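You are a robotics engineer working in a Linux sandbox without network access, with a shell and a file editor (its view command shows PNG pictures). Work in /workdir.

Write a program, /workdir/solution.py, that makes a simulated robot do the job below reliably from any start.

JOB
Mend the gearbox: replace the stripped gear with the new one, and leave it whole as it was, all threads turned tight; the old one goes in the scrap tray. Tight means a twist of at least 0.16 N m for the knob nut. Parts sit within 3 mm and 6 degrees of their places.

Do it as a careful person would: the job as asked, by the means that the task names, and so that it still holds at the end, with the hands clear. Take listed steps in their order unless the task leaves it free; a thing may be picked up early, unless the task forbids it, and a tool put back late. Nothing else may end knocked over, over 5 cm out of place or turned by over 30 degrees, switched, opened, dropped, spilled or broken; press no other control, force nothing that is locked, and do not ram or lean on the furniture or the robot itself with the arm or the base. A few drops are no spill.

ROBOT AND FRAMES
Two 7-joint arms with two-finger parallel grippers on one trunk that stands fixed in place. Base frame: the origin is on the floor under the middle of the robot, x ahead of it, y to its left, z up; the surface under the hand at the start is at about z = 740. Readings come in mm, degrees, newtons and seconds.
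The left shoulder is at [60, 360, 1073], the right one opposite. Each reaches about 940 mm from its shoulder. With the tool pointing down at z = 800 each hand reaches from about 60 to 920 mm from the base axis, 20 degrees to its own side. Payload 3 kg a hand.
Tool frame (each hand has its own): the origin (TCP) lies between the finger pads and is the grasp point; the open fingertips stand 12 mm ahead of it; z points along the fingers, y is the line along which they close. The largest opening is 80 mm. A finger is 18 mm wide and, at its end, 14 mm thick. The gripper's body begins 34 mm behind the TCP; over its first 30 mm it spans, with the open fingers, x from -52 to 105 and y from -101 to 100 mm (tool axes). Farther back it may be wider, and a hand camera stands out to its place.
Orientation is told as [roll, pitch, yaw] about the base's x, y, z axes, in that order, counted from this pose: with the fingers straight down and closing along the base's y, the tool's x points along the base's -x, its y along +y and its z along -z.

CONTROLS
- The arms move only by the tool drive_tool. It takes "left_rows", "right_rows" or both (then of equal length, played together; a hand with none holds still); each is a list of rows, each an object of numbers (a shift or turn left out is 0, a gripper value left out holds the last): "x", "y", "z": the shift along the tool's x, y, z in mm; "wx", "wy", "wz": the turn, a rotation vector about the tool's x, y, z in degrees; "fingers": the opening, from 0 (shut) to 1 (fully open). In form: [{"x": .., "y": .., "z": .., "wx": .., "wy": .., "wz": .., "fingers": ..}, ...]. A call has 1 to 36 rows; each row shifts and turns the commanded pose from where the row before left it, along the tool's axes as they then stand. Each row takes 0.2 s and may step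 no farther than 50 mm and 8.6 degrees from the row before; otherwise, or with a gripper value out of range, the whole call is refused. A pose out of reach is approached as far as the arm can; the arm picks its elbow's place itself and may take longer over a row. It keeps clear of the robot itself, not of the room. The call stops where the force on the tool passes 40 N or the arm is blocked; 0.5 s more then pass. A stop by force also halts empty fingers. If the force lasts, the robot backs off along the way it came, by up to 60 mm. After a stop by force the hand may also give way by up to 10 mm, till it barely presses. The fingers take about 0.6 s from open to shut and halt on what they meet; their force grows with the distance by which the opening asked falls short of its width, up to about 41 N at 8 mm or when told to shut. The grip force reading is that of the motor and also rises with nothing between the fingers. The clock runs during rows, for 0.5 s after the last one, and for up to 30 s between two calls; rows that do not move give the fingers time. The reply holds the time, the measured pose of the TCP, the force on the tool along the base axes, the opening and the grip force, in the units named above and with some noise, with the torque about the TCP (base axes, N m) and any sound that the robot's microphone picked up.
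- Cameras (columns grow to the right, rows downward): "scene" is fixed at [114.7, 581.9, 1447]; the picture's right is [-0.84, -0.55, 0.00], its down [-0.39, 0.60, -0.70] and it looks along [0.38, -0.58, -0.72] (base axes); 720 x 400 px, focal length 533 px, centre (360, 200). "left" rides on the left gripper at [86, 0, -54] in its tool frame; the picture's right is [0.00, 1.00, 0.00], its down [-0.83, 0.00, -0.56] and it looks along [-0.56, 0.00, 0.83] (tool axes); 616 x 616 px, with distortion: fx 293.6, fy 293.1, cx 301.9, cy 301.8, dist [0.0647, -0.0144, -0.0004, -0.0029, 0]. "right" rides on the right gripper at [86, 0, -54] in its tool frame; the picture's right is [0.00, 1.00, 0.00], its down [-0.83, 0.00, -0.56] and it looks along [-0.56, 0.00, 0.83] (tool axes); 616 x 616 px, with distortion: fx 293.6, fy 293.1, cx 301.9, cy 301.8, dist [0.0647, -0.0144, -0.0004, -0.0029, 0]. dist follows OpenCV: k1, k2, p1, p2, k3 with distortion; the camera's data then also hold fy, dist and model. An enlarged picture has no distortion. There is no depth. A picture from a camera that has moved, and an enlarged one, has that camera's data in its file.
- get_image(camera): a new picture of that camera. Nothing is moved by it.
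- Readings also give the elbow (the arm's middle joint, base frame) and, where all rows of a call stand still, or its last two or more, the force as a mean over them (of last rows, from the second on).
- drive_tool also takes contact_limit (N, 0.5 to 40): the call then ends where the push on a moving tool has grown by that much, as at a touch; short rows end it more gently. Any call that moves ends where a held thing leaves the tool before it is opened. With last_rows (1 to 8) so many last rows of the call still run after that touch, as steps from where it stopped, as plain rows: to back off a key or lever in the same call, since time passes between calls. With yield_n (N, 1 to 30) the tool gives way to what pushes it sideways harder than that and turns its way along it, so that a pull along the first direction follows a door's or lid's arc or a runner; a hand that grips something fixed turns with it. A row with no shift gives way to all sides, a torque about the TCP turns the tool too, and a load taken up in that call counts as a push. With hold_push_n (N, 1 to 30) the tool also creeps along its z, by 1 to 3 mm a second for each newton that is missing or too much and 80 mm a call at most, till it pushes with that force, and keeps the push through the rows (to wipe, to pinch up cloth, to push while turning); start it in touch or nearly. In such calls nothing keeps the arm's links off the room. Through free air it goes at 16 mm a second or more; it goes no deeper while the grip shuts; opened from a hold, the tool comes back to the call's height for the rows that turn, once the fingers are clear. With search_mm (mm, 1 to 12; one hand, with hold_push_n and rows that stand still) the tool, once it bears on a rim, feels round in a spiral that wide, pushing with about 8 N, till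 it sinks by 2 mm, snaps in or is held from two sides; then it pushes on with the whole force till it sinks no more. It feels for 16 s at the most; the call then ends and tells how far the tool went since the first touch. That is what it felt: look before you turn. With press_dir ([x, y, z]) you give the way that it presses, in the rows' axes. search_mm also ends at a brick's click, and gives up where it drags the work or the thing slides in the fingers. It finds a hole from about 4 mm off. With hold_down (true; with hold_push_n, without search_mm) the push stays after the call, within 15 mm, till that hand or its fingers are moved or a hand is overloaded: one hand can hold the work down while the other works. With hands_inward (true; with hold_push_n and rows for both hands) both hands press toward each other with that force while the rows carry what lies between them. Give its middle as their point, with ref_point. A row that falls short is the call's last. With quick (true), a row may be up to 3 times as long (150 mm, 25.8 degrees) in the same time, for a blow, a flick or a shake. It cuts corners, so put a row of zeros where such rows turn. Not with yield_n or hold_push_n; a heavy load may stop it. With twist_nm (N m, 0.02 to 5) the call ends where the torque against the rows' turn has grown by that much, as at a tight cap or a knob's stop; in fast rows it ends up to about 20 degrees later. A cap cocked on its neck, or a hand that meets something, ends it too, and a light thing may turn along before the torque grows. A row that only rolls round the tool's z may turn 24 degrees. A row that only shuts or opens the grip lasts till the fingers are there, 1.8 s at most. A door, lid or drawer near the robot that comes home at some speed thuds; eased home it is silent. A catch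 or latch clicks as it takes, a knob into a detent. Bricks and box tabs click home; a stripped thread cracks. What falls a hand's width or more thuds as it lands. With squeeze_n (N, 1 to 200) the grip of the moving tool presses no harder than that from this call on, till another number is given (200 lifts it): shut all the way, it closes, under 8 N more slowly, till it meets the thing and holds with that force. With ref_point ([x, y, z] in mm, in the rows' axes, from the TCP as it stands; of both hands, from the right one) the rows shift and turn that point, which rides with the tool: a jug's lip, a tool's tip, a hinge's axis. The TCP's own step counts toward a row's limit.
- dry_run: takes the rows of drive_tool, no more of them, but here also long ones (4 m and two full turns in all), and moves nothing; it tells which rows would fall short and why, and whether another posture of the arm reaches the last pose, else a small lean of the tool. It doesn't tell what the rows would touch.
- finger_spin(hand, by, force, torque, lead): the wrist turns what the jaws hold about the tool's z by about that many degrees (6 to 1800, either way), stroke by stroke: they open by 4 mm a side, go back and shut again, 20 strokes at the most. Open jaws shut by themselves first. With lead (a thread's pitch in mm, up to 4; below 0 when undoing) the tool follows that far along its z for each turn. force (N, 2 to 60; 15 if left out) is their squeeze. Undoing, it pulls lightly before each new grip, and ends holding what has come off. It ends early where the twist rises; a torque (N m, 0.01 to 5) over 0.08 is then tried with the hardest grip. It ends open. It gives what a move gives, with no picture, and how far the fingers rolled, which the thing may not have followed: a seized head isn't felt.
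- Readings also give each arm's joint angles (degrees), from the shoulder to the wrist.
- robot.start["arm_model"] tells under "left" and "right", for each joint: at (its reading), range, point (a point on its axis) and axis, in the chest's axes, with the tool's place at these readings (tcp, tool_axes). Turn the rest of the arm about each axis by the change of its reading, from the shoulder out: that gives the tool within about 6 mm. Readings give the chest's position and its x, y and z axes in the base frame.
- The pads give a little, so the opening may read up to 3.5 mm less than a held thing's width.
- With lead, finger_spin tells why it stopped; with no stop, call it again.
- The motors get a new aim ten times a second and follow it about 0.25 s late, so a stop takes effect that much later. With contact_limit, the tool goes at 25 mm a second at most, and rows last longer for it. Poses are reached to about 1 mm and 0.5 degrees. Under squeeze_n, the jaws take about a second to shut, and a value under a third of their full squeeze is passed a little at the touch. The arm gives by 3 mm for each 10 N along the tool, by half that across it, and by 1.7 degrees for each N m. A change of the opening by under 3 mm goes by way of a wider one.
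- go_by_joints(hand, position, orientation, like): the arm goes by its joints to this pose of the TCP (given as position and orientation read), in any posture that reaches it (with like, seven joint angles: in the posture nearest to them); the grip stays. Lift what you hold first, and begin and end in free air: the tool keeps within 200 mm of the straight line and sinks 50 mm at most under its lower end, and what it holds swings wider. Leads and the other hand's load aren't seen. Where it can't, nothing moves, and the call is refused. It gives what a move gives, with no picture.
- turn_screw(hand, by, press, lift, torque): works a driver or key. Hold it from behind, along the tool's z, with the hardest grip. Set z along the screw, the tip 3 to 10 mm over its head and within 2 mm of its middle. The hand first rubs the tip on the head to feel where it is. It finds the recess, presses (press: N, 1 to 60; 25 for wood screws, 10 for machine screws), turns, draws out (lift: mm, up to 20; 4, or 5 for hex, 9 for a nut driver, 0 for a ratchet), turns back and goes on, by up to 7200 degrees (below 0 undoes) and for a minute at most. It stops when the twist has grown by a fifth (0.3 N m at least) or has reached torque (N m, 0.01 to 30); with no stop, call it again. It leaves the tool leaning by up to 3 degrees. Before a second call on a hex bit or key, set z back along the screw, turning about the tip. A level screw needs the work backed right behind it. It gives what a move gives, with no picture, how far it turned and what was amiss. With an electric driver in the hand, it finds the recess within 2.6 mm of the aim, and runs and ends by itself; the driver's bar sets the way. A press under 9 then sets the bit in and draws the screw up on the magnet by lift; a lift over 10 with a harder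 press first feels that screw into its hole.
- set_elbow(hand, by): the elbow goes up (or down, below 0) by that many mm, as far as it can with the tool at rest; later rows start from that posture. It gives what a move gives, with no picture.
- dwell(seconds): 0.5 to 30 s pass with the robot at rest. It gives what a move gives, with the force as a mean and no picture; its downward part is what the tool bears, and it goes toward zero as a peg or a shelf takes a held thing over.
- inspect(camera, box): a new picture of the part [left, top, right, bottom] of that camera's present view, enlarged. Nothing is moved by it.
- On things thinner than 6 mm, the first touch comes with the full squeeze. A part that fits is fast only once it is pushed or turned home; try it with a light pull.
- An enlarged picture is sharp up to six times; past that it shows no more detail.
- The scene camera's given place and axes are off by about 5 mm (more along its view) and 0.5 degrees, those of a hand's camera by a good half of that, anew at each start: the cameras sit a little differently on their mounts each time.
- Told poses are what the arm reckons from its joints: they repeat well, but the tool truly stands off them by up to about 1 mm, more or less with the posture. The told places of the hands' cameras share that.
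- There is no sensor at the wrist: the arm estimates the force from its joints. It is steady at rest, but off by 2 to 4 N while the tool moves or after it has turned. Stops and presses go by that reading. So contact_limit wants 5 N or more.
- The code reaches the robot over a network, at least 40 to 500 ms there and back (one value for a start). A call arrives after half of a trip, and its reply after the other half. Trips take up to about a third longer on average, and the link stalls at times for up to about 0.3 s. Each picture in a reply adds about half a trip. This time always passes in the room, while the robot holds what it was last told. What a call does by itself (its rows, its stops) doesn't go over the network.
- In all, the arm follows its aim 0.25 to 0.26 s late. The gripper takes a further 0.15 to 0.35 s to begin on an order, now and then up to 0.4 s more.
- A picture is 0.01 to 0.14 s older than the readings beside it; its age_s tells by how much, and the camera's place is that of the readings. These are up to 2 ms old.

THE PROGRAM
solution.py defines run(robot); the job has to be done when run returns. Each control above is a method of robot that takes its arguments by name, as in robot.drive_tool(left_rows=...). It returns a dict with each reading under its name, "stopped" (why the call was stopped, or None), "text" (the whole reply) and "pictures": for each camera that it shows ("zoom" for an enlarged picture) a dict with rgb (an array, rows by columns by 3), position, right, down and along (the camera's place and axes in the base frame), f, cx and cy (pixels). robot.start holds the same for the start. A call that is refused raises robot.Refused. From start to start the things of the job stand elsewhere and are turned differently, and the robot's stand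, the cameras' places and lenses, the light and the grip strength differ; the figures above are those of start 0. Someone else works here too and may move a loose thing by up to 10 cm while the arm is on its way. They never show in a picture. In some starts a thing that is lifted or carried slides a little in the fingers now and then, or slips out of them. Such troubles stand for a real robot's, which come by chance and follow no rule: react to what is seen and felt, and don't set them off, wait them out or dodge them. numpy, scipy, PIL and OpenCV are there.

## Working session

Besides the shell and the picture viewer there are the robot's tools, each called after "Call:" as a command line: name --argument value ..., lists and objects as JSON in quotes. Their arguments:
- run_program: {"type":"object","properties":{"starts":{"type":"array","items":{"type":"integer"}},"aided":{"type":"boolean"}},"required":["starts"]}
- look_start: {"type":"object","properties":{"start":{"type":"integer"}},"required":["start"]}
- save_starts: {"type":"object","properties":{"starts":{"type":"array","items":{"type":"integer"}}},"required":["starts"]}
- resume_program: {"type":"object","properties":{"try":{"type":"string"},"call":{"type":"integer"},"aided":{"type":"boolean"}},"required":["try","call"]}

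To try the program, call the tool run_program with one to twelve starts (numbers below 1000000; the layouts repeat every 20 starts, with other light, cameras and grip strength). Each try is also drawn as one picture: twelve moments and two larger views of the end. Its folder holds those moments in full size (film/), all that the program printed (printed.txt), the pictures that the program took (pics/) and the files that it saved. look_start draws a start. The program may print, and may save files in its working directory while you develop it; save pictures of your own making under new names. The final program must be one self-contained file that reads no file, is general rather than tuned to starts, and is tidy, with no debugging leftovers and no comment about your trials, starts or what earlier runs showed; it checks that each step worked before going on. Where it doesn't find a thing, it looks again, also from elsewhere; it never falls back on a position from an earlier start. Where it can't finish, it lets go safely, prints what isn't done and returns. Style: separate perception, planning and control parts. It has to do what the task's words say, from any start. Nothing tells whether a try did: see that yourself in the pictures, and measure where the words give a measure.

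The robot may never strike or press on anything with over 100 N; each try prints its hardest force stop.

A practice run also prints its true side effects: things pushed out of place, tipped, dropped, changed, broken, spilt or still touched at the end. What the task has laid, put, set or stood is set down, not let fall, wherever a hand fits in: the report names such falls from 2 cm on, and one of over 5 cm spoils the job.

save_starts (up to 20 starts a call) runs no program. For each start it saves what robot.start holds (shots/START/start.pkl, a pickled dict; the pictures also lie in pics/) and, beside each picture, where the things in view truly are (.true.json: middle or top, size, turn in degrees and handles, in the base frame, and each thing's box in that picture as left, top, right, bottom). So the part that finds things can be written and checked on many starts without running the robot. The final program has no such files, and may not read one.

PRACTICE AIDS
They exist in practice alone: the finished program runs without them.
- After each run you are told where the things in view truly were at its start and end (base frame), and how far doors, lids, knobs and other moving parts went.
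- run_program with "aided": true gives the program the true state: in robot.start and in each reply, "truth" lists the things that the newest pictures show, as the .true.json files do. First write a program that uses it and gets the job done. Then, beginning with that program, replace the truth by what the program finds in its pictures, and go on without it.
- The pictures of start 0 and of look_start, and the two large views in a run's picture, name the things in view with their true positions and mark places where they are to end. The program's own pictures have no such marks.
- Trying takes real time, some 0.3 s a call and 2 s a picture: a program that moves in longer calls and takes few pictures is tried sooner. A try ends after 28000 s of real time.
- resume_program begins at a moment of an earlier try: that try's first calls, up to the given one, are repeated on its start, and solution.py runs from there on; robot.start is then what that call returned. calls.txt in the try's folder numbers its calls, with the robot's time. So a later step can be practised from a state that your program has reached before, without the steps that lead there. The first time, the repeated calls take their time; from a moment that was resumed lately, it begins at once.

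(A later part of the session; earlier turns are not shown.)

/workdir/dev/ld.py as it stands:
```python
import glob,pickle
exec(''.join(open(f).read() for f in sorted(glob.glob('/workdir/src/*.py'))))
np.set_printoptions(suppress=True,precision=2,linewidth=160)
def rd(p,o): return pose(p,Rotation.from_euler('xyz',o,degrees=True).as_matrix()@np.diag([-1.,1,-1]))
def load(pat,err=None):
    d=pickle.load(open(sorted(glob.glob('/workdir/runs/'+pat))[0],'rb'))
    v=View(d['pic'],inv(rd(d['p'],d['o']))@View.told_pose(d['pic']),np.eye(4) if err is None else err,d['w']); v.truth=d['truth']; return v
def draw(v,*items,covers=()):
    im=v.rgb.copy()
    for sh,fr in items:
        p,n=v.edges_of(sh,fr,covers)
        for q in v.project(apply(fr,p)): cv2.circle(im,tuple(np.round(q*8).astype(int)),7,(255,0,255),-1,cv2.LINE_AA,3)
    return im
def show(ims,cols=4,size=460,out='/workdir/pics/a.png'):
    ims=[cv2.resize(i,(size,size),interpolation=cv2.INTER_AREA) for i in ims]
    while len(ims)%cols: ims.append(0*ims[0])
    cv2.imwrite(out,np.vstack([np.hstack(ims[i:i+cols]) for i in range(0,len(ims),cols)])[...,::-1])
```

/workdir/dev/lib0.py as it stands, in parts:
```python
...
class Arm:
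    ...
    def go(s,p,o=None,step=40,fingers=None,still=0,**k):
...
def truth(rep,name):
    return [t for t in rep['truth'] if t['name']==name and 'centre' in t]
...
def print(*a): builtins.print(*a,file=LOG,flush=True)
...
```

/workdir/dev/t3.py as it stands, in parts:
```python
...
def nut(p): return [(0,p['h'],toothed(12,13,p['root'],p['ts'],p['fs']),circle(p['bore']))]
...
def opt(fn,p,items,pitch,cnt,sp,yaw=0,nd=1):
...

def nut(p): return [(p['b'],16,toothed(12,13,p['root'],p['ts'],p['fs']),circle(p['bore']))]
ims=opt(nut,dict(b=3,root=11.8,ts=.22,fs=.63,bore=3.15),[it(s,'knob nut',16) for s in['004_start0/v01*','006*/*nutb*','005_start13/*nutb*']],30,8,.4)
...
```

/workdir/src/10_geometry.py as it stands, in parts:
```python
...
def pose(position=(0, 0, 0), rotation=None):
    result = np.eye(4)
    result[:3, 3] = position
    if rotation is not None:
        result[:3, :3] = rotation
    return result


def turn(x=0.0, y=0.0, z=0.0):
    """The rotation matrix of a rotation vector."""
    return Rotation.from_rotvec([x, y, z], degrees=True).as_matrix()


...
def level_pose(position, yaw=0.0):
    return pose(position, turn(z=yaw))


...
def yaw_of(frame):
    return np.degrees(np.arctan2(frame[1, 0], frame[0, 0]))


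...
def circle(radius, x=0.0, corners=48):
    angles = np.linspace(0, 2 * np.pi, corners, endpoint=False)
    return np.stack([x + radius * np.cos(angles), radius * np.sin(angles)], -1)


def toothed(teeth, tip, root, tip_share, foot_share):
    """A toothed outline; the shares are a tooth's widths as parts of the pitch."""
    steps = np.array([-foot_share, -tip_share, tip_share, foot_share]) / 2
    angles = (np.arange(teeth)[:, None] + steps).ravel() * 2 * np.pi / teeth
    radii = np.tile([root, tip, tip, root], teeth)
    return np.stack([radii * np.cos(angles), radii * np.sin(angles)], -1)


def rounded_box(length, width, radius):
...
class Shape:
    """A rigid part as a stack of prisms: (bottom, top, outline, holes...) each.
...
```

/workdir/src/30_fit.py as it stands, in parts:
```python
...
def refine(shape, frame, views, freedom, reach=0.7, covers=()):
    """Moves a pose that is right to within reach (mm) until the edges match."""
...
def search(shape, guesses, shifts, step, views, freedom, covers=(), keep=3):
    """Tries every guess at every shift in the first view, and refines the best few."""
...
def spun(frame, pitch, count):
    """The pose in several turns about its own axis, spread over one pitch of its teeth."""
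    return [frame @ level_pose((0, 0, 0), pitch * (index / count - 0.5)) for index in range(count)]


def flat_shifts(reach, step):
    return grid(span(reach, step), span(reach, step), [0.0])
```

```bash
cd /workdir; cat > dev/t4.py <<'E'
exec(open('/workdir/dev/ld.py').read())
BLUE=Shape([(0,8,toothed(40,21,19.1,.25,.65)),(8,19,toothed(14,8,6.1,.25,.65),circle(2.75))],.5)
for s,c in [('_shaft',[512.6,101.8,747.3]),('bareside2',[512.2,98.6,747.3]),('_bare',[512.6,101.8,747.3]),('_bare2',[512.6,101.8,747.3])]:
    v=load('005_start13/*'+s+'.pkl')
    f=search(BLUE,spun(level_pose(np.array(c)+[0,24,30],-91),6,5),flat_shifts(3,.5),.5,[v],LEVEL); print(s,f.pose[:3,3],round(yaw_of(f.pose),1),round(f.score,2))
    o=f.pose[:3,3]-[0,24,30]
    for name,x,z,pr in [('sl1',5,40,[(-1,0,circle(4))]),('sl2',36,50,[(-1,0,circle(4))]),('tip1',5,59.5,[(-1,0,circle(1.5)),(-9,-1,circle(2.5))]),('tip2',36,66.5,[(-1,0,circle(1.5)),(-9,-1,circle(2.5))]),('post',80,61,[(-1,0,circle(7))])]:
        sh=Shape(pr,.3); k=sh.points[:,2]>-(1.5 if 'tip' in name else .5); sh.points,sh.tangents,sh.probes=sh.points[k],sh.tangents[k],sh.probes[k]
        g=search(sh,[level_pose(o+[0,-x,z],-90)],flat_shifts(2,.25),.25,[v],(0,1)); print('   ',name,g.pose[:3,3]-o-[0,-x,z],round(g.score,2),end='')
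    print()
    for top in (26,27,28,29):
        sh=Shape([(0,top,rounded_box(184,58,2))],1); g=refine(sh,level_pose(o,-90),[v],FLAT); print('   top',top,g.pose[:2,3]-o[:2],round(g.score,2),end='')
    print()
E
python3 dev/t4.py; cat > dev/t5.py <<'E'
import numpy as np,cv2,pickle,json
np.set_printoptions(suppress=True,precision=2,linewidth=160)
D={}
ims=[]
for i in range(40):
    s=pickle.load(open(f'shots/{i}/start.pkl','rb'))
    for c in('left','right'):
        p=s['pictures'][c]; T=json.load(open(f'shots/{i}/pics/000_{c}.true.json'))['things']
        def col(P):
            d=np.array(P)-p['position']; L=np.stack([d@p['right'],d@p['down'],d@p['along']],-1)
            u=cv2.projectPoints(L,np.zeros(3),np.zeros(3),np.array([[p['f'],0,p['cx']],[0,p['fy'],p['cy']],[0,0,1]]),np.array(p['dist']))[0][:,0].round().astype(int)
            ok=((u>2)&(u<[613,380])).all(1)
            return np.median(p['rgb'][u[ok,1],u[ok,0]],0) if ok.sum()>min(.7*len(u),20) else None
        a=np.linspace(0,6.28,20); ring=lambda r:np.stack([r*np.cos(a),r*np.sin(a),0*a],-1)
        b=[t for t in T if 'board' in t['name']]
        if not b: continue
        B=col(np.array(b[0]['centre'])+np.random.uniform(-1,1,(900,3))*[140,350,0])
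        if B is None: continue
        D.setdefault('board',[]).append((B,B,i))
        if c=='left': ims.append((B.sum(),p['rgb']))
        for t in T:
            k={'new gear':ring(14),'knob nut':ring(7)+[0,0,8],'scrap tray':ring(25)-[0,0,9],'gearbox cover':np.array([[0,y,3] for y in(22,24,26,28,-50,-52,-54)])}.get(t['name'])
            if k is None or 'centre' not in t: continue
            C=col(np.array(t['centre'])+k)
            if C is not None: D.setdefault(t['name'],[]).append((C,B,i))
for k,v in D.items():
    C=np.array([x[0] for x in v]);B=np.array([x[1] for x in v])
    for lab,X in(('raw',C),('wb',C/B*[105,135,160])):
        h=cv2.cvtColor((X/255).astype('f')[None],cv2.COLOR_RGB2HSV)[0]
        if 'cover' in k: h[:,0]=(h[:,0]+180)%360-180
        print(k,lab,len(C),'H',np.percentile(h[:,0],[0,10,50,90,100]).round(),'S',np.percentile(h[:,1],[0,10,50,90,100]),'V',np.percentile(h[:,2],[0,50,100]))
print([(round(pickle.load(open(f'shots/{i}/start.pkl','rb'))['pictures']['left']['f'])) for i in range(40)])
E
python3 dev/t5.py
```

```text
_shaft [513.23 125.53 777.14] -88.2 0.66
    sl1 [-0.52  0.64  0.  ] 0.3    sl2 [-0.79  0.66  0.  ] 0.29    tip1 [-0.23 -0.37  0.  ] 0.93    tip2 [-2. -2.  0.] 0.0    post [-2. -2.  0.] 0.0
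   top 26 [-0.38  1.14] 0.76   top 27 [-0.36  4.29] 0.45   top 28 [0.37 3.43] 0.48   top 29 [ 0.59 -1.62] 0.54
bareside2 [513.21 122.4  776.91] -88.1 0.55
    sl1 [-0.52  0.6   0.  ] 0.29    sl2 [-1.05  0.2   0.  ] 0.31    tip1 [ 1.29 -0.01  0.  ] 0.56    tip2 [-0.48  0.16  0.  ] 0.56    post [-2. -2.  0.] 0.0
   top 26 [ 0.15 -0.  ] 0.01   top 27 [0.09 0.  ] 0.22   top 28 [ 0.26 -0.  ] -0.05   top 29 [-0.03 -0.  ] 0.06
_bare [513.15 125.55 778.11] -88.1 0.59
    sl1 [0.49 0.49 0.  ] 0.53    sl2 [-0.73  1.23  0.  ] 0.38    tip1 [-0.19  0.09  0.  ] 0.8    tip2 [-0.28  0.69  0.  ] 0.79    post [-0.53  1.24  0.  ] 0.71
   top 26 [0.07 0.85] 0.73   top 27 [ 0.3  -1.76] 0.53   top 28 [ 0.51 -0.91] 0.55   top 29 [ 0.72 -0.03] 0.61
_bare2 [513.14 125.13 777.6 ] -88.2 0.58
    sl1 [-0.83  0.33  0.  ] 0.52    sl2 [-0.71  0.85  0.  ] 0.42    tip1 [-0.22 -0.12  0.  ] 0.87    tip2 [-0.36  0.3   0.  ] 0.88    post [-2. -2.  0.] 0.0
   top 26 [-0.03 -0.59] 0.75   top 27 [0.16 0.2 ] 0.53   top 28 [0.36 0.05] 0.51   top 29 [0.57 3.63] 0.55
board raw 78 H [ 87. 182. 203. 210. 219.] S [0.07 0.12 0.19 0.28 0.32] V [0.34 0.46 0.68]
board wb 78 H [207. 207. 207. 207. 207.] S [0.34 0.34 0.34 0.34 0.34] V [0.63 0.63 0.63]
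new gear raw 45 H [14. 27. 32. 45. 77.] S [0.03 0.05 0.13 0.18 0.25] V [0.56 0.71 0.92]
new gear wb 45 H [103. 128. 172. 199. 224.] S [0.02 0.02 0.04 0.09 0.25] V [0.67 0.81 1.06]
knob nut raw 88 H [ 85. 124. 129. 133. 142.] S [0.43 0.55 0.6  0.63 0.66] V [0.21 0.4  0.54]
knob nut wb 88 H [ 95. 134. 136. 141. 157.] S [0.49 0.6  0.64 0.67 0.68] V [0.27 0.5  0.61]
scrap tray raw 38 H [39. 39. 40. 42. 44.] S [0.73 0.76 0.83 0.88 0.9 ] V [0.39 0.6  0.84]
scrap tray wb 38 H [45. 45. 47. 49. 50.] S [0.54 0.64 0.79 0.85 0.87] V [0.42 0.71 0.77]
gearbox cover raw 39 H [0. 1. 1. 2. 2.] S [0.84 0.85 0.88 0.89 0.92] V [0.43 0.59 0.74]
gearbox cover wb 39 H [-0.  0.  1.  1.  2.] S [0.81 0.83 0.85 0.87 0.89] V [0.54 0.65 0.75]
[294, 294, 294, 294, 294, 294, 294, 294, 294, 294, 294, 294, 294, 294, 294, 294, 294, 294, 294, 294, 294, 294, 294, 294, 294, 294, 294, 294, 294, 294, 294, 294, 294, 294, 294, 294, 294, 294, 294, 294]
```

```bash
cd /workdir; python3 - <<'E'
s=open('dev/t3.py').read()
s=s[:s.index("def nut(p): return [(p['b']")]
s+='''
v=load('005_start13/*_bare2.pkl')
for n in (40,14):
  sh=Shape([(30,38,toothed(40,21,19.1,.25,.65))] if n==40 else [(38,49,toothed(14,8,6.1,.25,.65),circle(2.75))],.4)
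  f=search(sh,spun(level_pose([513,125.3,747.3],-90),360/n,8),flat_shifts(2,.4),.4,[v],LEVEL); print(n,f.pose[:3,3],yaw_of(f.pose),f.score)
  if n==40: ph=yaw_of(f.pose)+90
  else: ph2=yaw_of(f.pose)+90
def bare(p):
    b=turn(z=p['ph'])[:2,:2].T;b2=turn(z=p['ph2'])[:2,:2].T
    return [(0,p['top'],rounded_box(184,p['wid'],2)),(30,38,toothed(40,21,19.1,.25,.65)@b+[p['xb'],p['yb']]),(38,49,toothed(14,8,6.1,.25,.65)@b2+[p['xb'],p['yb']]),
      (p['top'],p['s1'],circle(p['sr'],5)),(p['top'],p['s2'],circle(p['sr'],p['x2'])),(p['s1'],p['t1']-p['ch'],circle(p['r'],5)),(p['s2'],p['t2']-p['ch'],circle(p['r'],p['x2'])),
      (p['t1']-p['ch'],p['t1'],circle(p['tr'],5)),(p['t2']-p['ch'],p['t2'],circle(p['tr'],p['x2'])),(p['top'],61,circle(p['pr'],p['xp'])),(61,72,circle(3,p['xp'])),(72,p['st'],circle(p['str'],p['xp']))]
ims=opt(bare,dict(top=26,wid=58,ph=ph,ph2=ph2,xb=-24,yb=0,s1=40,s2=50,sr=4.5,x2=36,t1=59.5,t2=66.5,ch=1,r=2.5,tr=1.5,pr=7,xp=80,st=73,str=2),[(load('005_start13/*'+s+'.pkl'),c) for s,c in [('_shaft',[512.9,101.5,747.3]),('bareside2',[512.9,98.6,747.3]),('_bare',[512.9,101.5,747.3]),('_bare2',[512.9,101.5,747.3])]],0,1,.5,-90,3)
show(ims,3,420)
'''
open('dev/t3b.py','w').write(s)
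E
time python3 dev/t3b.py
```

```text
40 [513.13 125.13 747.61] -88.17543389506326 0.8405264212641421
14 [513.14 125.08 747.57] -82.98584491670903 0.767893923777603
[512.91 101.2  746.49] 0.34 0.82 0.2
[513.24  98.49 746.79] 0.2 0.48 0.2
[512.81 101.32 746.56] 0.24 0.82 0.3
[512.82 101.21 746.67] 0.37 0.87 0.2
{'top': 26.184, 'wid': 57.479, 'ph': 2.042, 'ph2': 7.242, 'xb': -23.897, 'yb': 0.11, 's1': 39.966, 's2': 49.864, 'sr': 4.577, 'x2': 35.938, 't1': 59.919, 't2': 66.343, 'ch': 1.026, 'r': 2.546, 'tr': 1.49, 'pr': 7.079, 'xp': 79.698, 'st': 72.847, 'str': 2.004} 0.03163505879200206
   [513.   101.92 747.45] 0.15 0.9
   [512.65  98.39 746.99] 0.27 0.52
   [512.82 101.69 747.3 ] 0.23 0.83
   [512.87 101.4  747.62] 0.24 0.9
real	0m31.873s
user	0m33.764s
sys	0m0.212s
```

View /workdir/pics/a.png

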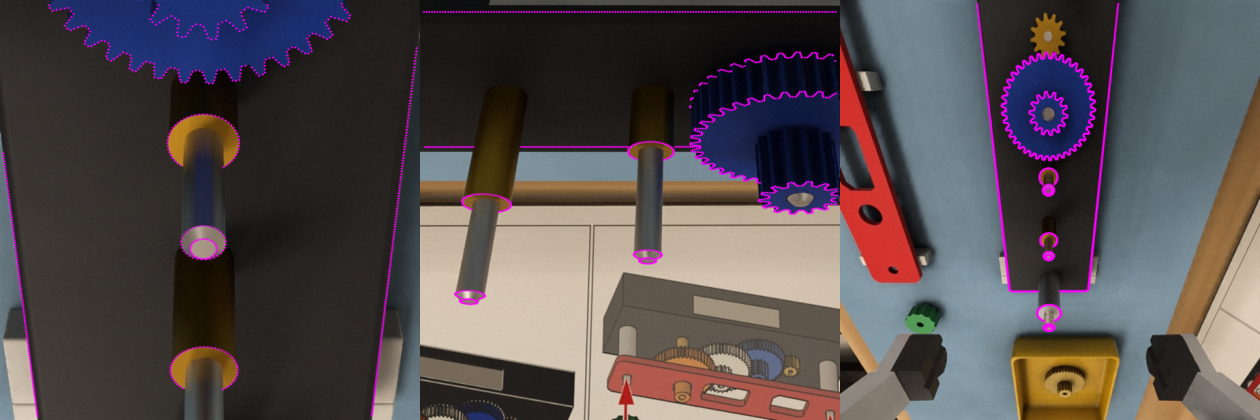

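```bash
cd /workdir; cat dev/lib0.py - > solution.py <<'E'
def run(robot):
    L=Arm(robot,'left'); R=Arm(robot,'right'); R.go([400,-480,1080])
    gx,gy,_=truth(robot.start,'gearbox base')[0]['centre']
    L.go([gx-60,gy+140,960],[0,0,0],fingers=50)
    plan={513:[(-90,0,e+13) for e in (16,22,28,34,42,50)]+[(-90,dx,e+13) for dx in(-60,60) for e in(28,36,48)],
          563:[(-180,-e-13,0) for e in (16,24,32,40,50,62,75,95,105,115)],
          463:[(0,0,e+13) for e in (70,85,95,101,107)]+[(-180,-92,e+13) for e in (16,24,32)]}[int(gx)]
    for yaw,dx,dy in plan:
        L.go([gx+dx,gy+80+dy,860],[0,0,yaw*.999]); L.go([gx+dx,gy+80+dy,812])
        r=L.go([gx+dx,gy+80+dy,768],step=2.5,contact_limit=6)
        builtins.print(yaw,dx,dy,'behind TCP',round(832-L.p[2],1),bool(r['stopped']))
        L.go([gx+dx,gy+80+dy,860])
E
```

```text
(no output)
```

Call:
run_program --starts '[13,14,0]' --aided true

```text
start 13: the program ran to its end; ended at 87 s after 50 calls; force stops 0; side effects: none; picture: runs/008_start13/film.png
truly, at the start (base frame, mm): blue gear middle [513.0, 124.0, 789.0], turned -90.0 degrees; new gear middle [516.0, 350.0, 759.0], turned 123.0 degrees; orange gear middle [513.0, 64.0, 812.0], turned -90.0 degrees; gearbox cover middle [513.0, 100.0, 813.0], turned -90.0 degrees; knob nut middle [513.0, 180.0, 824.0], turned -90.0 degrees; knob nut middle [513.0, 20.0, 824.0], turned -90.0 degrees; stripped gear middle [513.0, 95.0, 799.0], turned -90.0 degrees; scrap tray top [528.0, -135.0, 754.0], turned -90.0 degrees; scrap tray middle [528.0, -135.0, 763.0], turned -90.0 degrees; gearbox leaflet middle [759.0, 68.0, 873.0], turned -90.0 degrees; gearbox base middle [513.0, 100.0, 786.0], turned -90.0 degrees; gearbox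 repair board middle [478.0, 100.0, 751.0], turned -90.0 degrees; cup leaflet middle [982.0, 410.0, 873.0], turned -90.0 degrees; controller leaflet middle [982.0, -205.0, 873.0], turned -90.0 degrees
truly, at the end (base frame, mm): blue gear middle [513.0, 124.0, 789.0], turned -90.0 degrees; new gear middle [516.0, 350.0, 759.0], turned 123.0 degrees; orange gear middle [513.0, 64.0, 812.0], turned -90.0 degrees; gearbox cover middle [513.0, 100.0, 813.0], turned -90.0 degrees; knob nut middle [513.0, 180.0, 824.0], turned -90.0 degrees; knob nut middle [513.0, 20.0, 824.0], turned -90.0 degrees; stripped gear middle [513.0, 95.0, 799.0], turned -90.0 degrees; scrap tray top [528.0, -135.0, 754.0], turned -90.0 degrees; gearbox base middle [513.0, 100.0, 786.0], turned -90.0 degrees; gearbox repair board middle [478.0, 100.0, 751.0], turned -90.0 degrees; gearbox leaflet middle [759.0, 68.0, 873.0], turned -90.0 degrees; scrap tray middle [528.0, -135.0, 763.0], turned -90.0 degrees; black patch lead middle [599.0, -643.0, 743.0]; cup leaflet middle [982.0, 410.0, 873.0], turned -90.0 degrees
-90 0 29 behind TCP 35.5 True
-90 0 35 behind TCP 45.1 True
-90 0 41 behind TCP 45.1 True
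-90 0 47 behind TCP 45.2 True
-90 0 55 behind TCP 44.9 True
-90 0 63 behind TCP 45.0 True
-90 -60 41 behind TCP 63.4 False
-90 -60 49 behind TCP 62.6 False
-90 -60 61 behind TCP 62.7 False
-90 60 41 behind TCP 62.4 False
-90 60 49 behind TCP 62.7 False
-90 60 61 behind TCP 62.4 False

start 14: the program ran to its end; ended at 81 s after 42 calls; force stops 0; side effects: none; picture: runs/008_start14/film.png
truly, at the start (base frame, mm): blue gear middle [563.0, 24.0, 789.0], turned -90.0 degrees; new gear middle [544.0, 216.0, 759.0], turned -45.0 degrees; orange gear middle [563.0, -36.0, 812.0], turned -90.0 degrees; gearbox cover middle [563.0, 0.0, 813.0], turned -90.0 degrees; knob nut middle [563.0, 80.0, 824.0], turned -90.0 degrees; knob nut middle [563.0, -80.0, 824.0], turned -90.0 degrees; stripped gear middle [563.0, -5.0, 799.0], turned -90.0 degrees; scrap tray top [578.0, -235.0, 754.0], turned -90.0 degrees; scrap tray middle [578.0, -235.0, 763.0], turned -90.0 degrees; gearbox base middle [563.0, 0.0, 786.0], turned -90.0 degrees; gearbox repair board middle [528.0, 0.0, 751.0], turned -90.0 degrees; gearbox leaflet middle [807.0, 6.0, 873.0], turned -91.0 degrees
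truly, at the end (base frame, mm): blue gear middle [563.0, 24.0, 789.0], turned -90.0 degrees; new gear middle [544.0, 216.0, 759.0], turned -45.0 degrees; orange gear middle [563.0, -36.0, 812.0], turned -90.0 degrees; gearbox cover middle [563.0, 0.0, 813.0], turned -90.0 degrees; knob nut middle [563.0, 80.0, 824.0], turned -90.0 degrees; knob nut middle [563.0, -80.0, 824.0], turned -90.0 degrees; stripped gear middle [563.0, -5.0, 799.0], turned -90.0 degrees; scrap tray top [578.0, -235.0, 754.0], turned -90.0 degrees; gearbox repair board middle [528.0, 0.0, 751.0], turned -90.0 degrees; gearbox base middle [563.0, 0.0, 786.0], turned -90.0 degrees; scrap tray middle [578.0, -235.0, 763.0], turned -90.0 degrees; gearbox leaflet middle [807.0, 6.0, 873.0], turned -91.0 degrees
-180 -29 0 behind TCP 35.1 True
-180 -37 0 behind TCP 41.6 True
-180 -45 0 behind TCP 62.9 False
-180 -53 0 behind TCP 62.7 False
-180 -63 0 behind TCP 62.0 False
-180 -75 0 behind TCP 54.5 True
-180 -88 0 behind TCP 48.9 True
-180 -108 0 behind TCP 50.2 True
-180 -118 0 behind TCP 60.6 True
-180 -128 0 behind TCP 63.4 False

start 0: the program ran to its end; ended at 61 s after 34 calls; force stops 0; side effects: none; picture: runs/008_start0/film.png
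truly, at the start (base frame, mm): blue gear middle [463.0, 124.0, 789.0], turned -90.0 degrees; new gear middle [401.0, 326.0, 759.0], turned -96.0 degrees; orange gear middle [463.0, 64.0, 812.0], turned -90.0 degrees; gearbox cover middle [463.0, 100.0, 813.0], turned -90.0 degrees; knob nut middle [463.0, 180.0, 824.0], turned -90.0 degrees; knob nut middle [463.0, 20.0, 824.0], turned -90.0 degrees; stripped gear middle [463.0, 95.0, 799.0], turned -90.0 degrees; scrap tray top [478.0, -135.0, 754.0], turned -90.0 degrees; gearbox base middle [463.0, 100.0, 786.0], turned -90.0 degrees; scrap tray middle [478.0, -135.0, 763.0], turned -90.0 degrees; gearbox repair board middle [428.0, 100.0, 751.0], turned -90.0 degrees; gearbox leaflet middle [699.0, 63.0, 873.0], turned -89.0 degrees; controller leaflet middle [932.0, -205.0, 873.0], turned -90.0 degrees; cup leaflet middle [932.0, 410.0, 873.0], turned -90.0 degrees
truly, at the end (base frame, mm): blue gear middle [463.0, 124.0, 789.0], turned -90.0 degrees; new gear middle [401.0, 326.0, 759.0], turned -96.0 degrees; gearbox cover middle [463.0, 100.0, 813.0], turned -90.0 degrees; knob nut middle [463.0, 180.0, 824.0], turned -90.0 degrees; stripped gear middle [463.0, 95.0, 799.0], turned -90.0 degrees; scrap tray top [478.0, -135.0, 754.0], turned -90.0 degrees; gearbox repair board middle [428.0, 100.0, 751.0], turned -90.0 degrees; gearbox base middle [463.0, 100.0, 786.0], turned -90.0 degrees; gearbox leaflet middle [699.0, 63.0, 873.0], turned -89.0 degrees; scrap tray middle [478.0, -135.0, 763.0], turned -90.0 degrees; black patch lead middle [548.0, -643.0, 743.0]; black patch plug middle [649.0, -598.0, 746.0], turned -90.0 degrees
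0 0 83 behind TCP 34.8 True
0 0 98 behind TCP 34.6 True
0 0 108 behind TCP 36.4 True
0 0 114 behind TCP 63.1 False
0 0 120 behind TCP 62.7 False
-180 -92 29 behind TCP 62.6 False
-180 -92 37 behind TCP 62.6 False
-180 -92 45 behind TCP 62.3 False
```

```bash
cd /workdir && ls && ls src dev runs && cat src/00_head.py src/10_geometry.py src/20_kit.py
```

```text
dev
f.sh
mont.py
pics
pk.py
runs
shots
solution.py
src
start0
summ.py
dev:
kin.py
ld.py
lib0.py
rect.py
t1.py
t2.py
t3.py
t3b.py
t4.py
t5.py

runs:
002_start0
003_start0
004_start0
005_start0
005_start13
005_start4
006_start13
008_start0
008_start13
008_start14

src:
00_head.py
10_geometry.py
20_kit.py
30_fit.py
"""Mend the gearbox: change the stripped gear for the new one and close it again.

The left arm does the work. It finds the things with its hand camera, takes off the knob
nuts, the cover and the orange gear, lays the stripped gear in the scrap tray, fits the new
gear and builds the rest up again.

The file runs from the bottom layer up: geometry, the kit's shapes, perception, planning,
control, and the job's steps.
"""

from dataclasses import dataclass

import cv2
import numpy as np
from numpy.linalg import inv, norm
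from scipy.optimize import least_squares
from scipy.spatial.transform import Rotation


class Trouble(Exception):
    """A step did not work, and the job cannot go on."""


# ======================================================================================
# Geometry: poses are 4 x 4 matrices, lengths in mm, angles in degrees
# ======================================================================================

UP = np.array([0.0, 0.0, 1.0])


def pose(position=(0, 0, 0), rotation=None):
    result = np.eye(4)
    result[:3, 3] = position
    if rotation is not None:
        result[:3, :3] = rotation
    return result


def turn(x=0.0, y=0.0, z=0.0):
    """The rotation matrix of a rotation vector."""
    return Rotation.from_rotvec([x, y, z], degrees=True).as_matrix()


def turn_between(start, end):
    """The rotation vector that leads from one pose to another, in the first one's axes."""
    return Rotation.from_matrix(start[:3, :3].T @ end[:3, :3]).as_rotvec(degrees=True)


def level_pose(position, yaw=0.0):
    return pose(position, turn(z=yaw))


def hand_pose(position, yaw, lean=0.0):
    """The fingers point down; a positive lean raises the camera's side of the hand."""
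    return pose(position, turn(z=yaw) @ turn(y=lean) @ np.diag([-1.0, 1.0, -1.0]))


def shifted(frame, shift):
    return pose(frame[:3, 3] + shift, frame[:3, :3])


def turned(frame, rotation, pivot=None):
    """The pose after a rotation, given in base axes, about a pivot (by default its origin)."""
    pivot = frame[:3, 3] if pivot is None else pivot
    return pose(pivot + rotation @ (frame[:3, 3] - pivot), rotation @ frame[:3, :3])


def apply(frame, points):
    return np.asarray(points, float) @ frame[:3, :3].T + frame[:3, 3]


def wrap(angle, period=360.0):
    return (angle + period / 2) % period - period / 2


def yaw_of(frame):
    return np.degrees(np.arctan2(frame[1, 0], frame[0, 0]))


def hand_yaw(frame):
    return np.degrees(np.arctan2(-frame[0, 1], frame[1, 1]))


def tilt_of(frame):
    return np.degrees(np.arccos(np.clip(frame[2, 2], -1, 1)))


def flat_distance(a, b):
    return norm(a[:2, 3] - b[:2, 3])


def grid(*axes):
    return np.stack(np.meshgrid(*axes, indexing="ij"), -1).reshape(-1, len(axes))


def span(reach, step):
    count = int(round(reach / step))
    return np.arange(-count, count + 1) * step


def circle(radius, x=0.0, corners=48):
    angles = np.linspace(0, 2 * np.pi, corners, endpoint=False)
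    return np.stack([x + radius * np.cos(angles), radius * np.sin(angles)], -1)


def toothed(teeth, tip, root, tip_share, foot_share):
    """A toothed outline; the shares are a tooth's widths as parts of the pitch."""
    steps = np.array([-foot_share, -tip_share, tip_share, foot_share]) / 2
    angles = (np.arange(teeth)[:, None] + steps).ravel() * 2 * np.pi / teeth
    radii = np.tile([root, tip, tip, root], teeth)
    return np.stack([radii * np.cos(angles), radii * np.sin(angles)], -1)


def rounded_box(length, width, radius):
    arcs = []
    for quarter, (sx, sy) in enumerate([(1, 1), (-1, 1), (-1, -1), (1, -1)]):
        angles = (quarter + np.linspace(0, 1, 6)) * np.pi / 2
        middle = [sx * (length / 2 - radius), sy * (width / 2 - radius)]
        arcs.append(middle + radius * np.stack([np.cos(angles), np.sin(angles)], -1))
    return np.vstack(arcs)


class Shape:
    """A rigid part as a stack of prisms: (bottom, top, outline, holes...) each.

    Its rims are sampled as the edges that a picture of it should show.
    """

    def __init__(self, prisms, spacing):
        self.height = max(prism[1] for prism in prisms)
        self.half = np.abs(np.vstack([prism[2] for prism in prisms])).max(0)
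        self.radius = self.half.max()
        self.cell = spacing / 6
        self.slices = []
        rims = []
        for bottom, top, outline, *holes in prisms:
            self.slices.append((bottom, top, self._footprint(outline, holes)))
            for loop in [outline] + [hole[::-1] for hole in holes]:
                rims += [self._rim(loop, bottom, -1, spacing), self._rim(loop, top, 1, spacing)]
        points, tangents, outward = (np.vstack(column) for column in zip(*rims))
        probes = points + 2 * self.cell * outward
        sideways = points + 2 * self.cell * outward * [1, 1, -1]
        lengthways = points + 2 * self.cell * outward * [-1, -1, 1]
        real = ~self.contains(probes) & (self.contains(sideways) == self.contains(lengthways))
        self.points, self.tangents, self.probes = points[real], tangents[real], probes[real]

    def _cells(self, xy):
        return np.round((xy + self.half + 1) / self.cell).astype(np.int32)

    def _footprint(self, outline, holes):
        columns, rows = self._cells(self.half + 1) + 1
        mask = np.zeros((rows, columns), np.uint8)
        cv2.fillPoly(mask, [self._cells(outline)], 1)
        for hole in holes:
            cv2.fillPoly(mask, [self._cells(hole)], 0)
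        return mask.astype(bool)

    @staticmethod
    def _rim(loop, z, facing, spacing):
        sides = np.roll(loop, -1, 0) - loop
        lengths = norm(sides, axis=1)
        starts = np.cumsum(lengths) - lengths
        count = max(int(lengths.sum() / spacing), 32)
        marks = (np.arange(count) + 0.5) * lengths.sum() / count
        side = np.searchsorted(starts, marks) - 1
        along = sides[side] / lengths[side, None]
        xy = loop[side] + along * (marks - starts[side])[:, None]
        ones = np.ones(count)
        return (np.column_stack([xy, z * ones]), np.column_stack([along, 0 * ones]),
                np.column_stack([along[:, 1], -along[:, 0], facing * ones]))

    def contains(self, points):
        cells = self._cells(np.clip(points[..., :2], -self.half - 1, self.half + 1))
        inside = np.zeros(points.shape[:-1], bool)
        for bottom, top, mask in self.slices:
            inside |= (mask[cells[..., 1], cells[..., 0]]
                       & (points[..., 2] >= bottom) & (points[..., 2] <= top))
        return inside

    def hides(self, points, eye):
        """Which of the points (own frame) the part hides from an eye."""
        rays = eye - points
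        rays /= norm(rays, axis=1, keepdims=True)
        steps = np.geomspace(2 * self.cell, 70, 48)
        return self.contains(points[:, None] + rays[:, None] * steps[:, None]).any(1)


PALM_BOX = np.array([[-24.0, -101, -100], [24, 101, -35]])


def finger_boxes(opening):
    """Boxes (lowest and highest corner, tool axes) round the fingers, which flare outward."""
    boxes = []
    for half_width, inner, outer, back, front in ((9.5, 0, 14.5, -12, 12), (10.5, 3, 28, -36, -10)):
        box = np.array([[-half_width, opening / 2 + inner, back], [half_width, opening / 2 + outer, front]])
        boxes += [box, np.sort(box * [1, -1, 1], axis=0)]
    return boxes
```

```bash
cd /workdir && cat src/30_fit.py dev/ld.py
```

```text
# ======================================================================================
# Perception: pictures, and fitting the parts' edges to them
# ======================================================================================

FLAT = (0, 1, 5)              # what a fit may change: x, y, z and the turns about them
LEVEL = (0, 1, 2, 5)
FREE = (0, 1, 2, 3, 4, 5)


class View:
    """An undistorted picture of the hand camera, with the poses of camera and tool."""

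    def __init__(self, picture, mount, mount_error, opening):
        self.rgb = np.ascontiguousarray(picture["rgb"], np.uint8)
        self.told = self.told_pose(picture)
        self.tool = self.told @ inv(mount)
        self.camera = self.told @ mount_error
        self.focal = picture["f"]
        self.centre = np.array([picture["cx"], picture["cy"]])
        self.opening = opening
        self.tones = cv2.GaussianBlur(np.sqrt(self.rgb.astype(np.float32) + 12), (0, 0), 1.0)
        self._directions = {}

    @staticmethod
    def told_pose(picture):
        axes = np.column_stack([picture["right"], picture["down"], picture["along"]])
        return pose(picture["position"], Rotation.from_matrix(axes).as_matrix())

    @property
    def eye(self):
        return self.camera[:3, 3]

    def project(self, points):
        local = (points - self.eye) @ self.camera[:3, :3]
        return self.centre + self.focal * local[..., :2] / np.maximum(local[..., 2:], 1.0)

    def pixels_per_mm(self, point):
        return self.focal / max((point - self.eye) @ self.camera[:3, 2], 20.0)

    def shows(self, points, margin=4):
        """Which points lie in the picture and are not hidden by the hand."""
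        pixels = self.project(points)
        seen = ((pixels > margin) & (pixels < np.array(self.rgb.shape[1::-1]) - 1 - margin)).all(-1)
        to_tool = inv(self.tool)
        eye = apply(to_tool, self.eye)
        rays = apply(to_tool, points) - eye + 1e-9
        for low, high in finger_boxes(self.opening) + [PALM_BOX]:
            first, second = (low - eye) / rays, (high - eye) / rays
            enter, leave = np.minimum(first, second).max(-1), np.maximum(first, second).min(-1)
            seen &= ~((enter < leave) & (enter < 1) & (leave > 0))
        return seen

    def directions(self, blur):
        """Per pixel the doubled angle of the edge there, as a vector of length 0 to 1."""
        blur = round(blur * 2) / 2
        if 0 not in self._directions:
            gx = cv2.Sobel(self.tones, cv2.CV_32F, 1, 0, scale=1 / 8)
            gy = cv2.Sobel(self.tones, cv2.CV_32F, 0, 1, scale=1 / 8)
            xx, yy, xy = (gx * gx).sum(-1), (gy * gy).sum(-1), (gx * gy).sum(-1)
            floor = max(5 * np.median(xx + yy), 0.004)
            self._directions[0] = np.dstack([xx - yy, 2 * xy]) / (xx + yy + floor)[..., None]
        if blur not in self._directions:
            self._directions[blur] = cv2.GaussianBlur(self._directions[0], (0, 0), blur)
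        return self._directions[blur]

    def edges_of(self, shape, frame, covers=()):
        """The shape's edge points that should show (own frame), and their normals in the picture.

        covers lists (shape, pose) of other things that may hide some.
        """
        seen = self.shows(apply(frame, shape.points))
        probes = apply(frame, shape.probes)
        for other, other_frame in [(shape, frame), *covers]:
            back = inv(other_frame)
            seen[seen] = ~other.hides(apply(back, probes[seen]), apply(back, self.eye))
        points = shape.points[seen]
        along = (self.project(apply(frame, points + 0.1 * shape.tangents[seen]))
                 - self.project(apply(frame, points)))
        along /= norm(along, axis=1, keepdims=True) + 1e-9
        return points, np.column_stack([-along[:, 1], along[:, 0]])

    def agreement(self, placed, normals, blur=0.0):
        """How well sets of edge points (..., n, 3) fall on edges of their direction: up to 1."""
        field = self.directions(blur)
        pixels = np.clip(np.round(self.project(placed)).astype(int), 0, np.array(field.shape[1::-1]) - 1)
        found = field[pixels[..., 1], pixels[..., 0]]
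        wanted = np.column_stack([normals[:, 0] ** 2 - normals[:, 1] ** 2, 2 * normals.prod(1)])
        return (found * wanted).sum((-1, -2)) / max(len(normals), 40)

    def nearest_edges(self, pixels, normals, reach):
        """For each pixel the strongest near edge along its normal, and a weight for it."""
        offsets = span(reach + 1.5, 0.5)
        spots = (pixels[:, None] + normals[:, None] * offsets[:, None]).astype(np.float32)
        tones = cv2.remap(self.tones, spots[..., 0], spots[..., 1], cv2.INTER_CUBIC,
                          borderMode=cv2.BORDER_REPLICATE)
        slope = norm(tones[:, 4:] - tones[:, :-4], axis=-1) / 2
        before, here, after = slope[:, :-2], slope[:, 1:-1], slope[:, 2:]
        offsets = offsets[3:-3]
        merit = here * (here >= before) * (here > after) * np.exp(-(offsets / reach) ** 2)
        pick = np.arange(len(pixels)), merit.argmax(1)
        bend = np.minimum(before[pick] - 2 * here[pick] + after[pick], -1e-6)
        offset = offsets[pick[1]] + np.clip(0.25 * (before[pick] - after[pick]) / bend, -0.5, 0.5)
        strength = here[pick] * (merit[pick] > 0)
        return pixels + normals * offset[:, None], strength ** 2 / (strength ** 2 + 0.15 ** 2)


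@dataclass
class Fit:
    pose: np.ndarray
    score: float


def score_of(shape, frame, views, covers=()):
    scores = []
    for view in views:
        points, normals = view.edges_of(shape, frame, covers)
        scores.append(view.agreement(apply(frame, points), normals))
    return float(np.mean(scores))


def refine(shape, frame, views, freedom, reach=0.7, covers=()):
    """Moves a pose that is right to within reach (mm) until the edges match."""
    freedom = list(freedom)
    for share in (1.0, 0.7, 0.5, 0.3, 0.2, 0.2):
        matches = []
        for view in views:
            points, normals = view.edges_of(shape, frame, covers)
            if len(points):
                pixels = max(share * reach * view.pixels_per_mm(frame[:3, 3]), 2.0)
                targets, weights = view.nearest_edges(view.project(apply(frame, points)), normals, pixels)
                matches.append((view, points, normals, targets, weights, pixels))
        if not matches:
            return Fit(frame, 0.0)
        for _ in range(3):
            system, pull = 1e-3 * np.eye(len(freedom)), np.zeros(len(freedom))
            for view, points, normals, targets, weights, pixels in matches:
                placed = apply(frame, points)
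                at = view.project(placed)
                miss = ((targets - at) * normals).sum(1)
                by_shift = np.column_stack([((view.project(placed + 0.01 * axis) - at) * normals).sum(1) * 100
                                            for axis in np.eye(3)])
                by_turn = np.radians(np.cross(placed - frame[:3, 3], by_shift))
                slopes = np.hstack([by_shift, by_turn])[:, freedom]
                weighted = slopes.T * weights / (1 + (miss / (0.3 * pixels)) ** 2)
                system += weighted @ slopes
                pull += weighted @ miss
            step = np.zeros(6)
            step[freedom] = np.clip(np.linalg.solve(system, pull), -5, 5)
            frame = shifted(turned(frame, turn(*step[3:])), step[:3])
    return Fit(frame, score_of(shape, frame, views, covers))


def search(shape, guesses, shifts, step, views, freedom, covers=(), keep=3):
    """Tries every guess at every shift in the first view, and refines the best few."""
    view = views[0]
    ranked = []
    for guess in guesses:
        points, normals = view.edges_of(shape, guess, covers)
        thin = slice(None, None, max(len(points) // 200, 1))
        blur = 0.4 * step * view.pixels_per_mm(guess[:3, 3])
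        scores = view.agreement(apply(guess, points[thin]) + shifts[:, None], normals[thin], blur)
        ranked.append((scores.max(), shifted(guess, shifts[scores.argmax()])))
    ranked.sort(key=lambda entry: -entry[0])
    fits = [refine(shape, frame, views, freedom, 1.4 * step, covers) for _, frame in ranked[:keep]]
    return max(fits, key=lambda fit: fit.score)


def spun(frame, pitch, count):
    """The pose in several turns about its own axis, spread over one pitch of its teeth."""
    return [frame @ level_pose((0, 0, 0), pitch * (index / count - 0.5)) for index in range(count)]


def flat_shifts(reach, step):
    return grid(span(reach, step), span(reach, step), [0.0])


import glob,pickle
exec(''.join(open(f).read() for f in sorted(glob.glob('/workdir/src/*.py'))))
np.set_printoptions(suppress=True,precision=2,linewidth=160)
def rd(p,o): return pose(p,Rotation.from_euler('xyz',o,degrees=True).as_matrix()@np.diag([-1.,1,-1]))
def load(pat,err=None):
    d=pickle.load(open(sorted(glob.glob('/workdir/runs/'+pat))[0],'rb'))
    v=View(d['pic'],inv(rd(d['p'],d['o']))@View.told_pose(d['pic']),np.eye(4) if err is None else err,d['w']); v.truth=d['truth']; return v
def draw(v,*items,covers=()):
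    im=v.rgb.copy()
    for sh,fr in items:
        p,n=v.edges_of(sh,fr,covers)
        for q in v.project(apply(fr,p)): cv2.circle(im,tuple(np.round(q*8).astype(int)),7,(255,0,255),-1,cv2.LINE_AA,3)
    return im
def show(ims,cols=4,size=460,out='/workdir/pics/a.png'):
    ims=[cv2.resize(i,(size,size),interpolation=cv2.INTER_AREA) for i in ims]
    while len(ims)%cols: ims.append(0*ims[0])
    cv2.imwrite(out,np.vstack([np.hstack(ims[i:i+cols]) for i in range(0,len(ims),cols)])[...,::-1])
```

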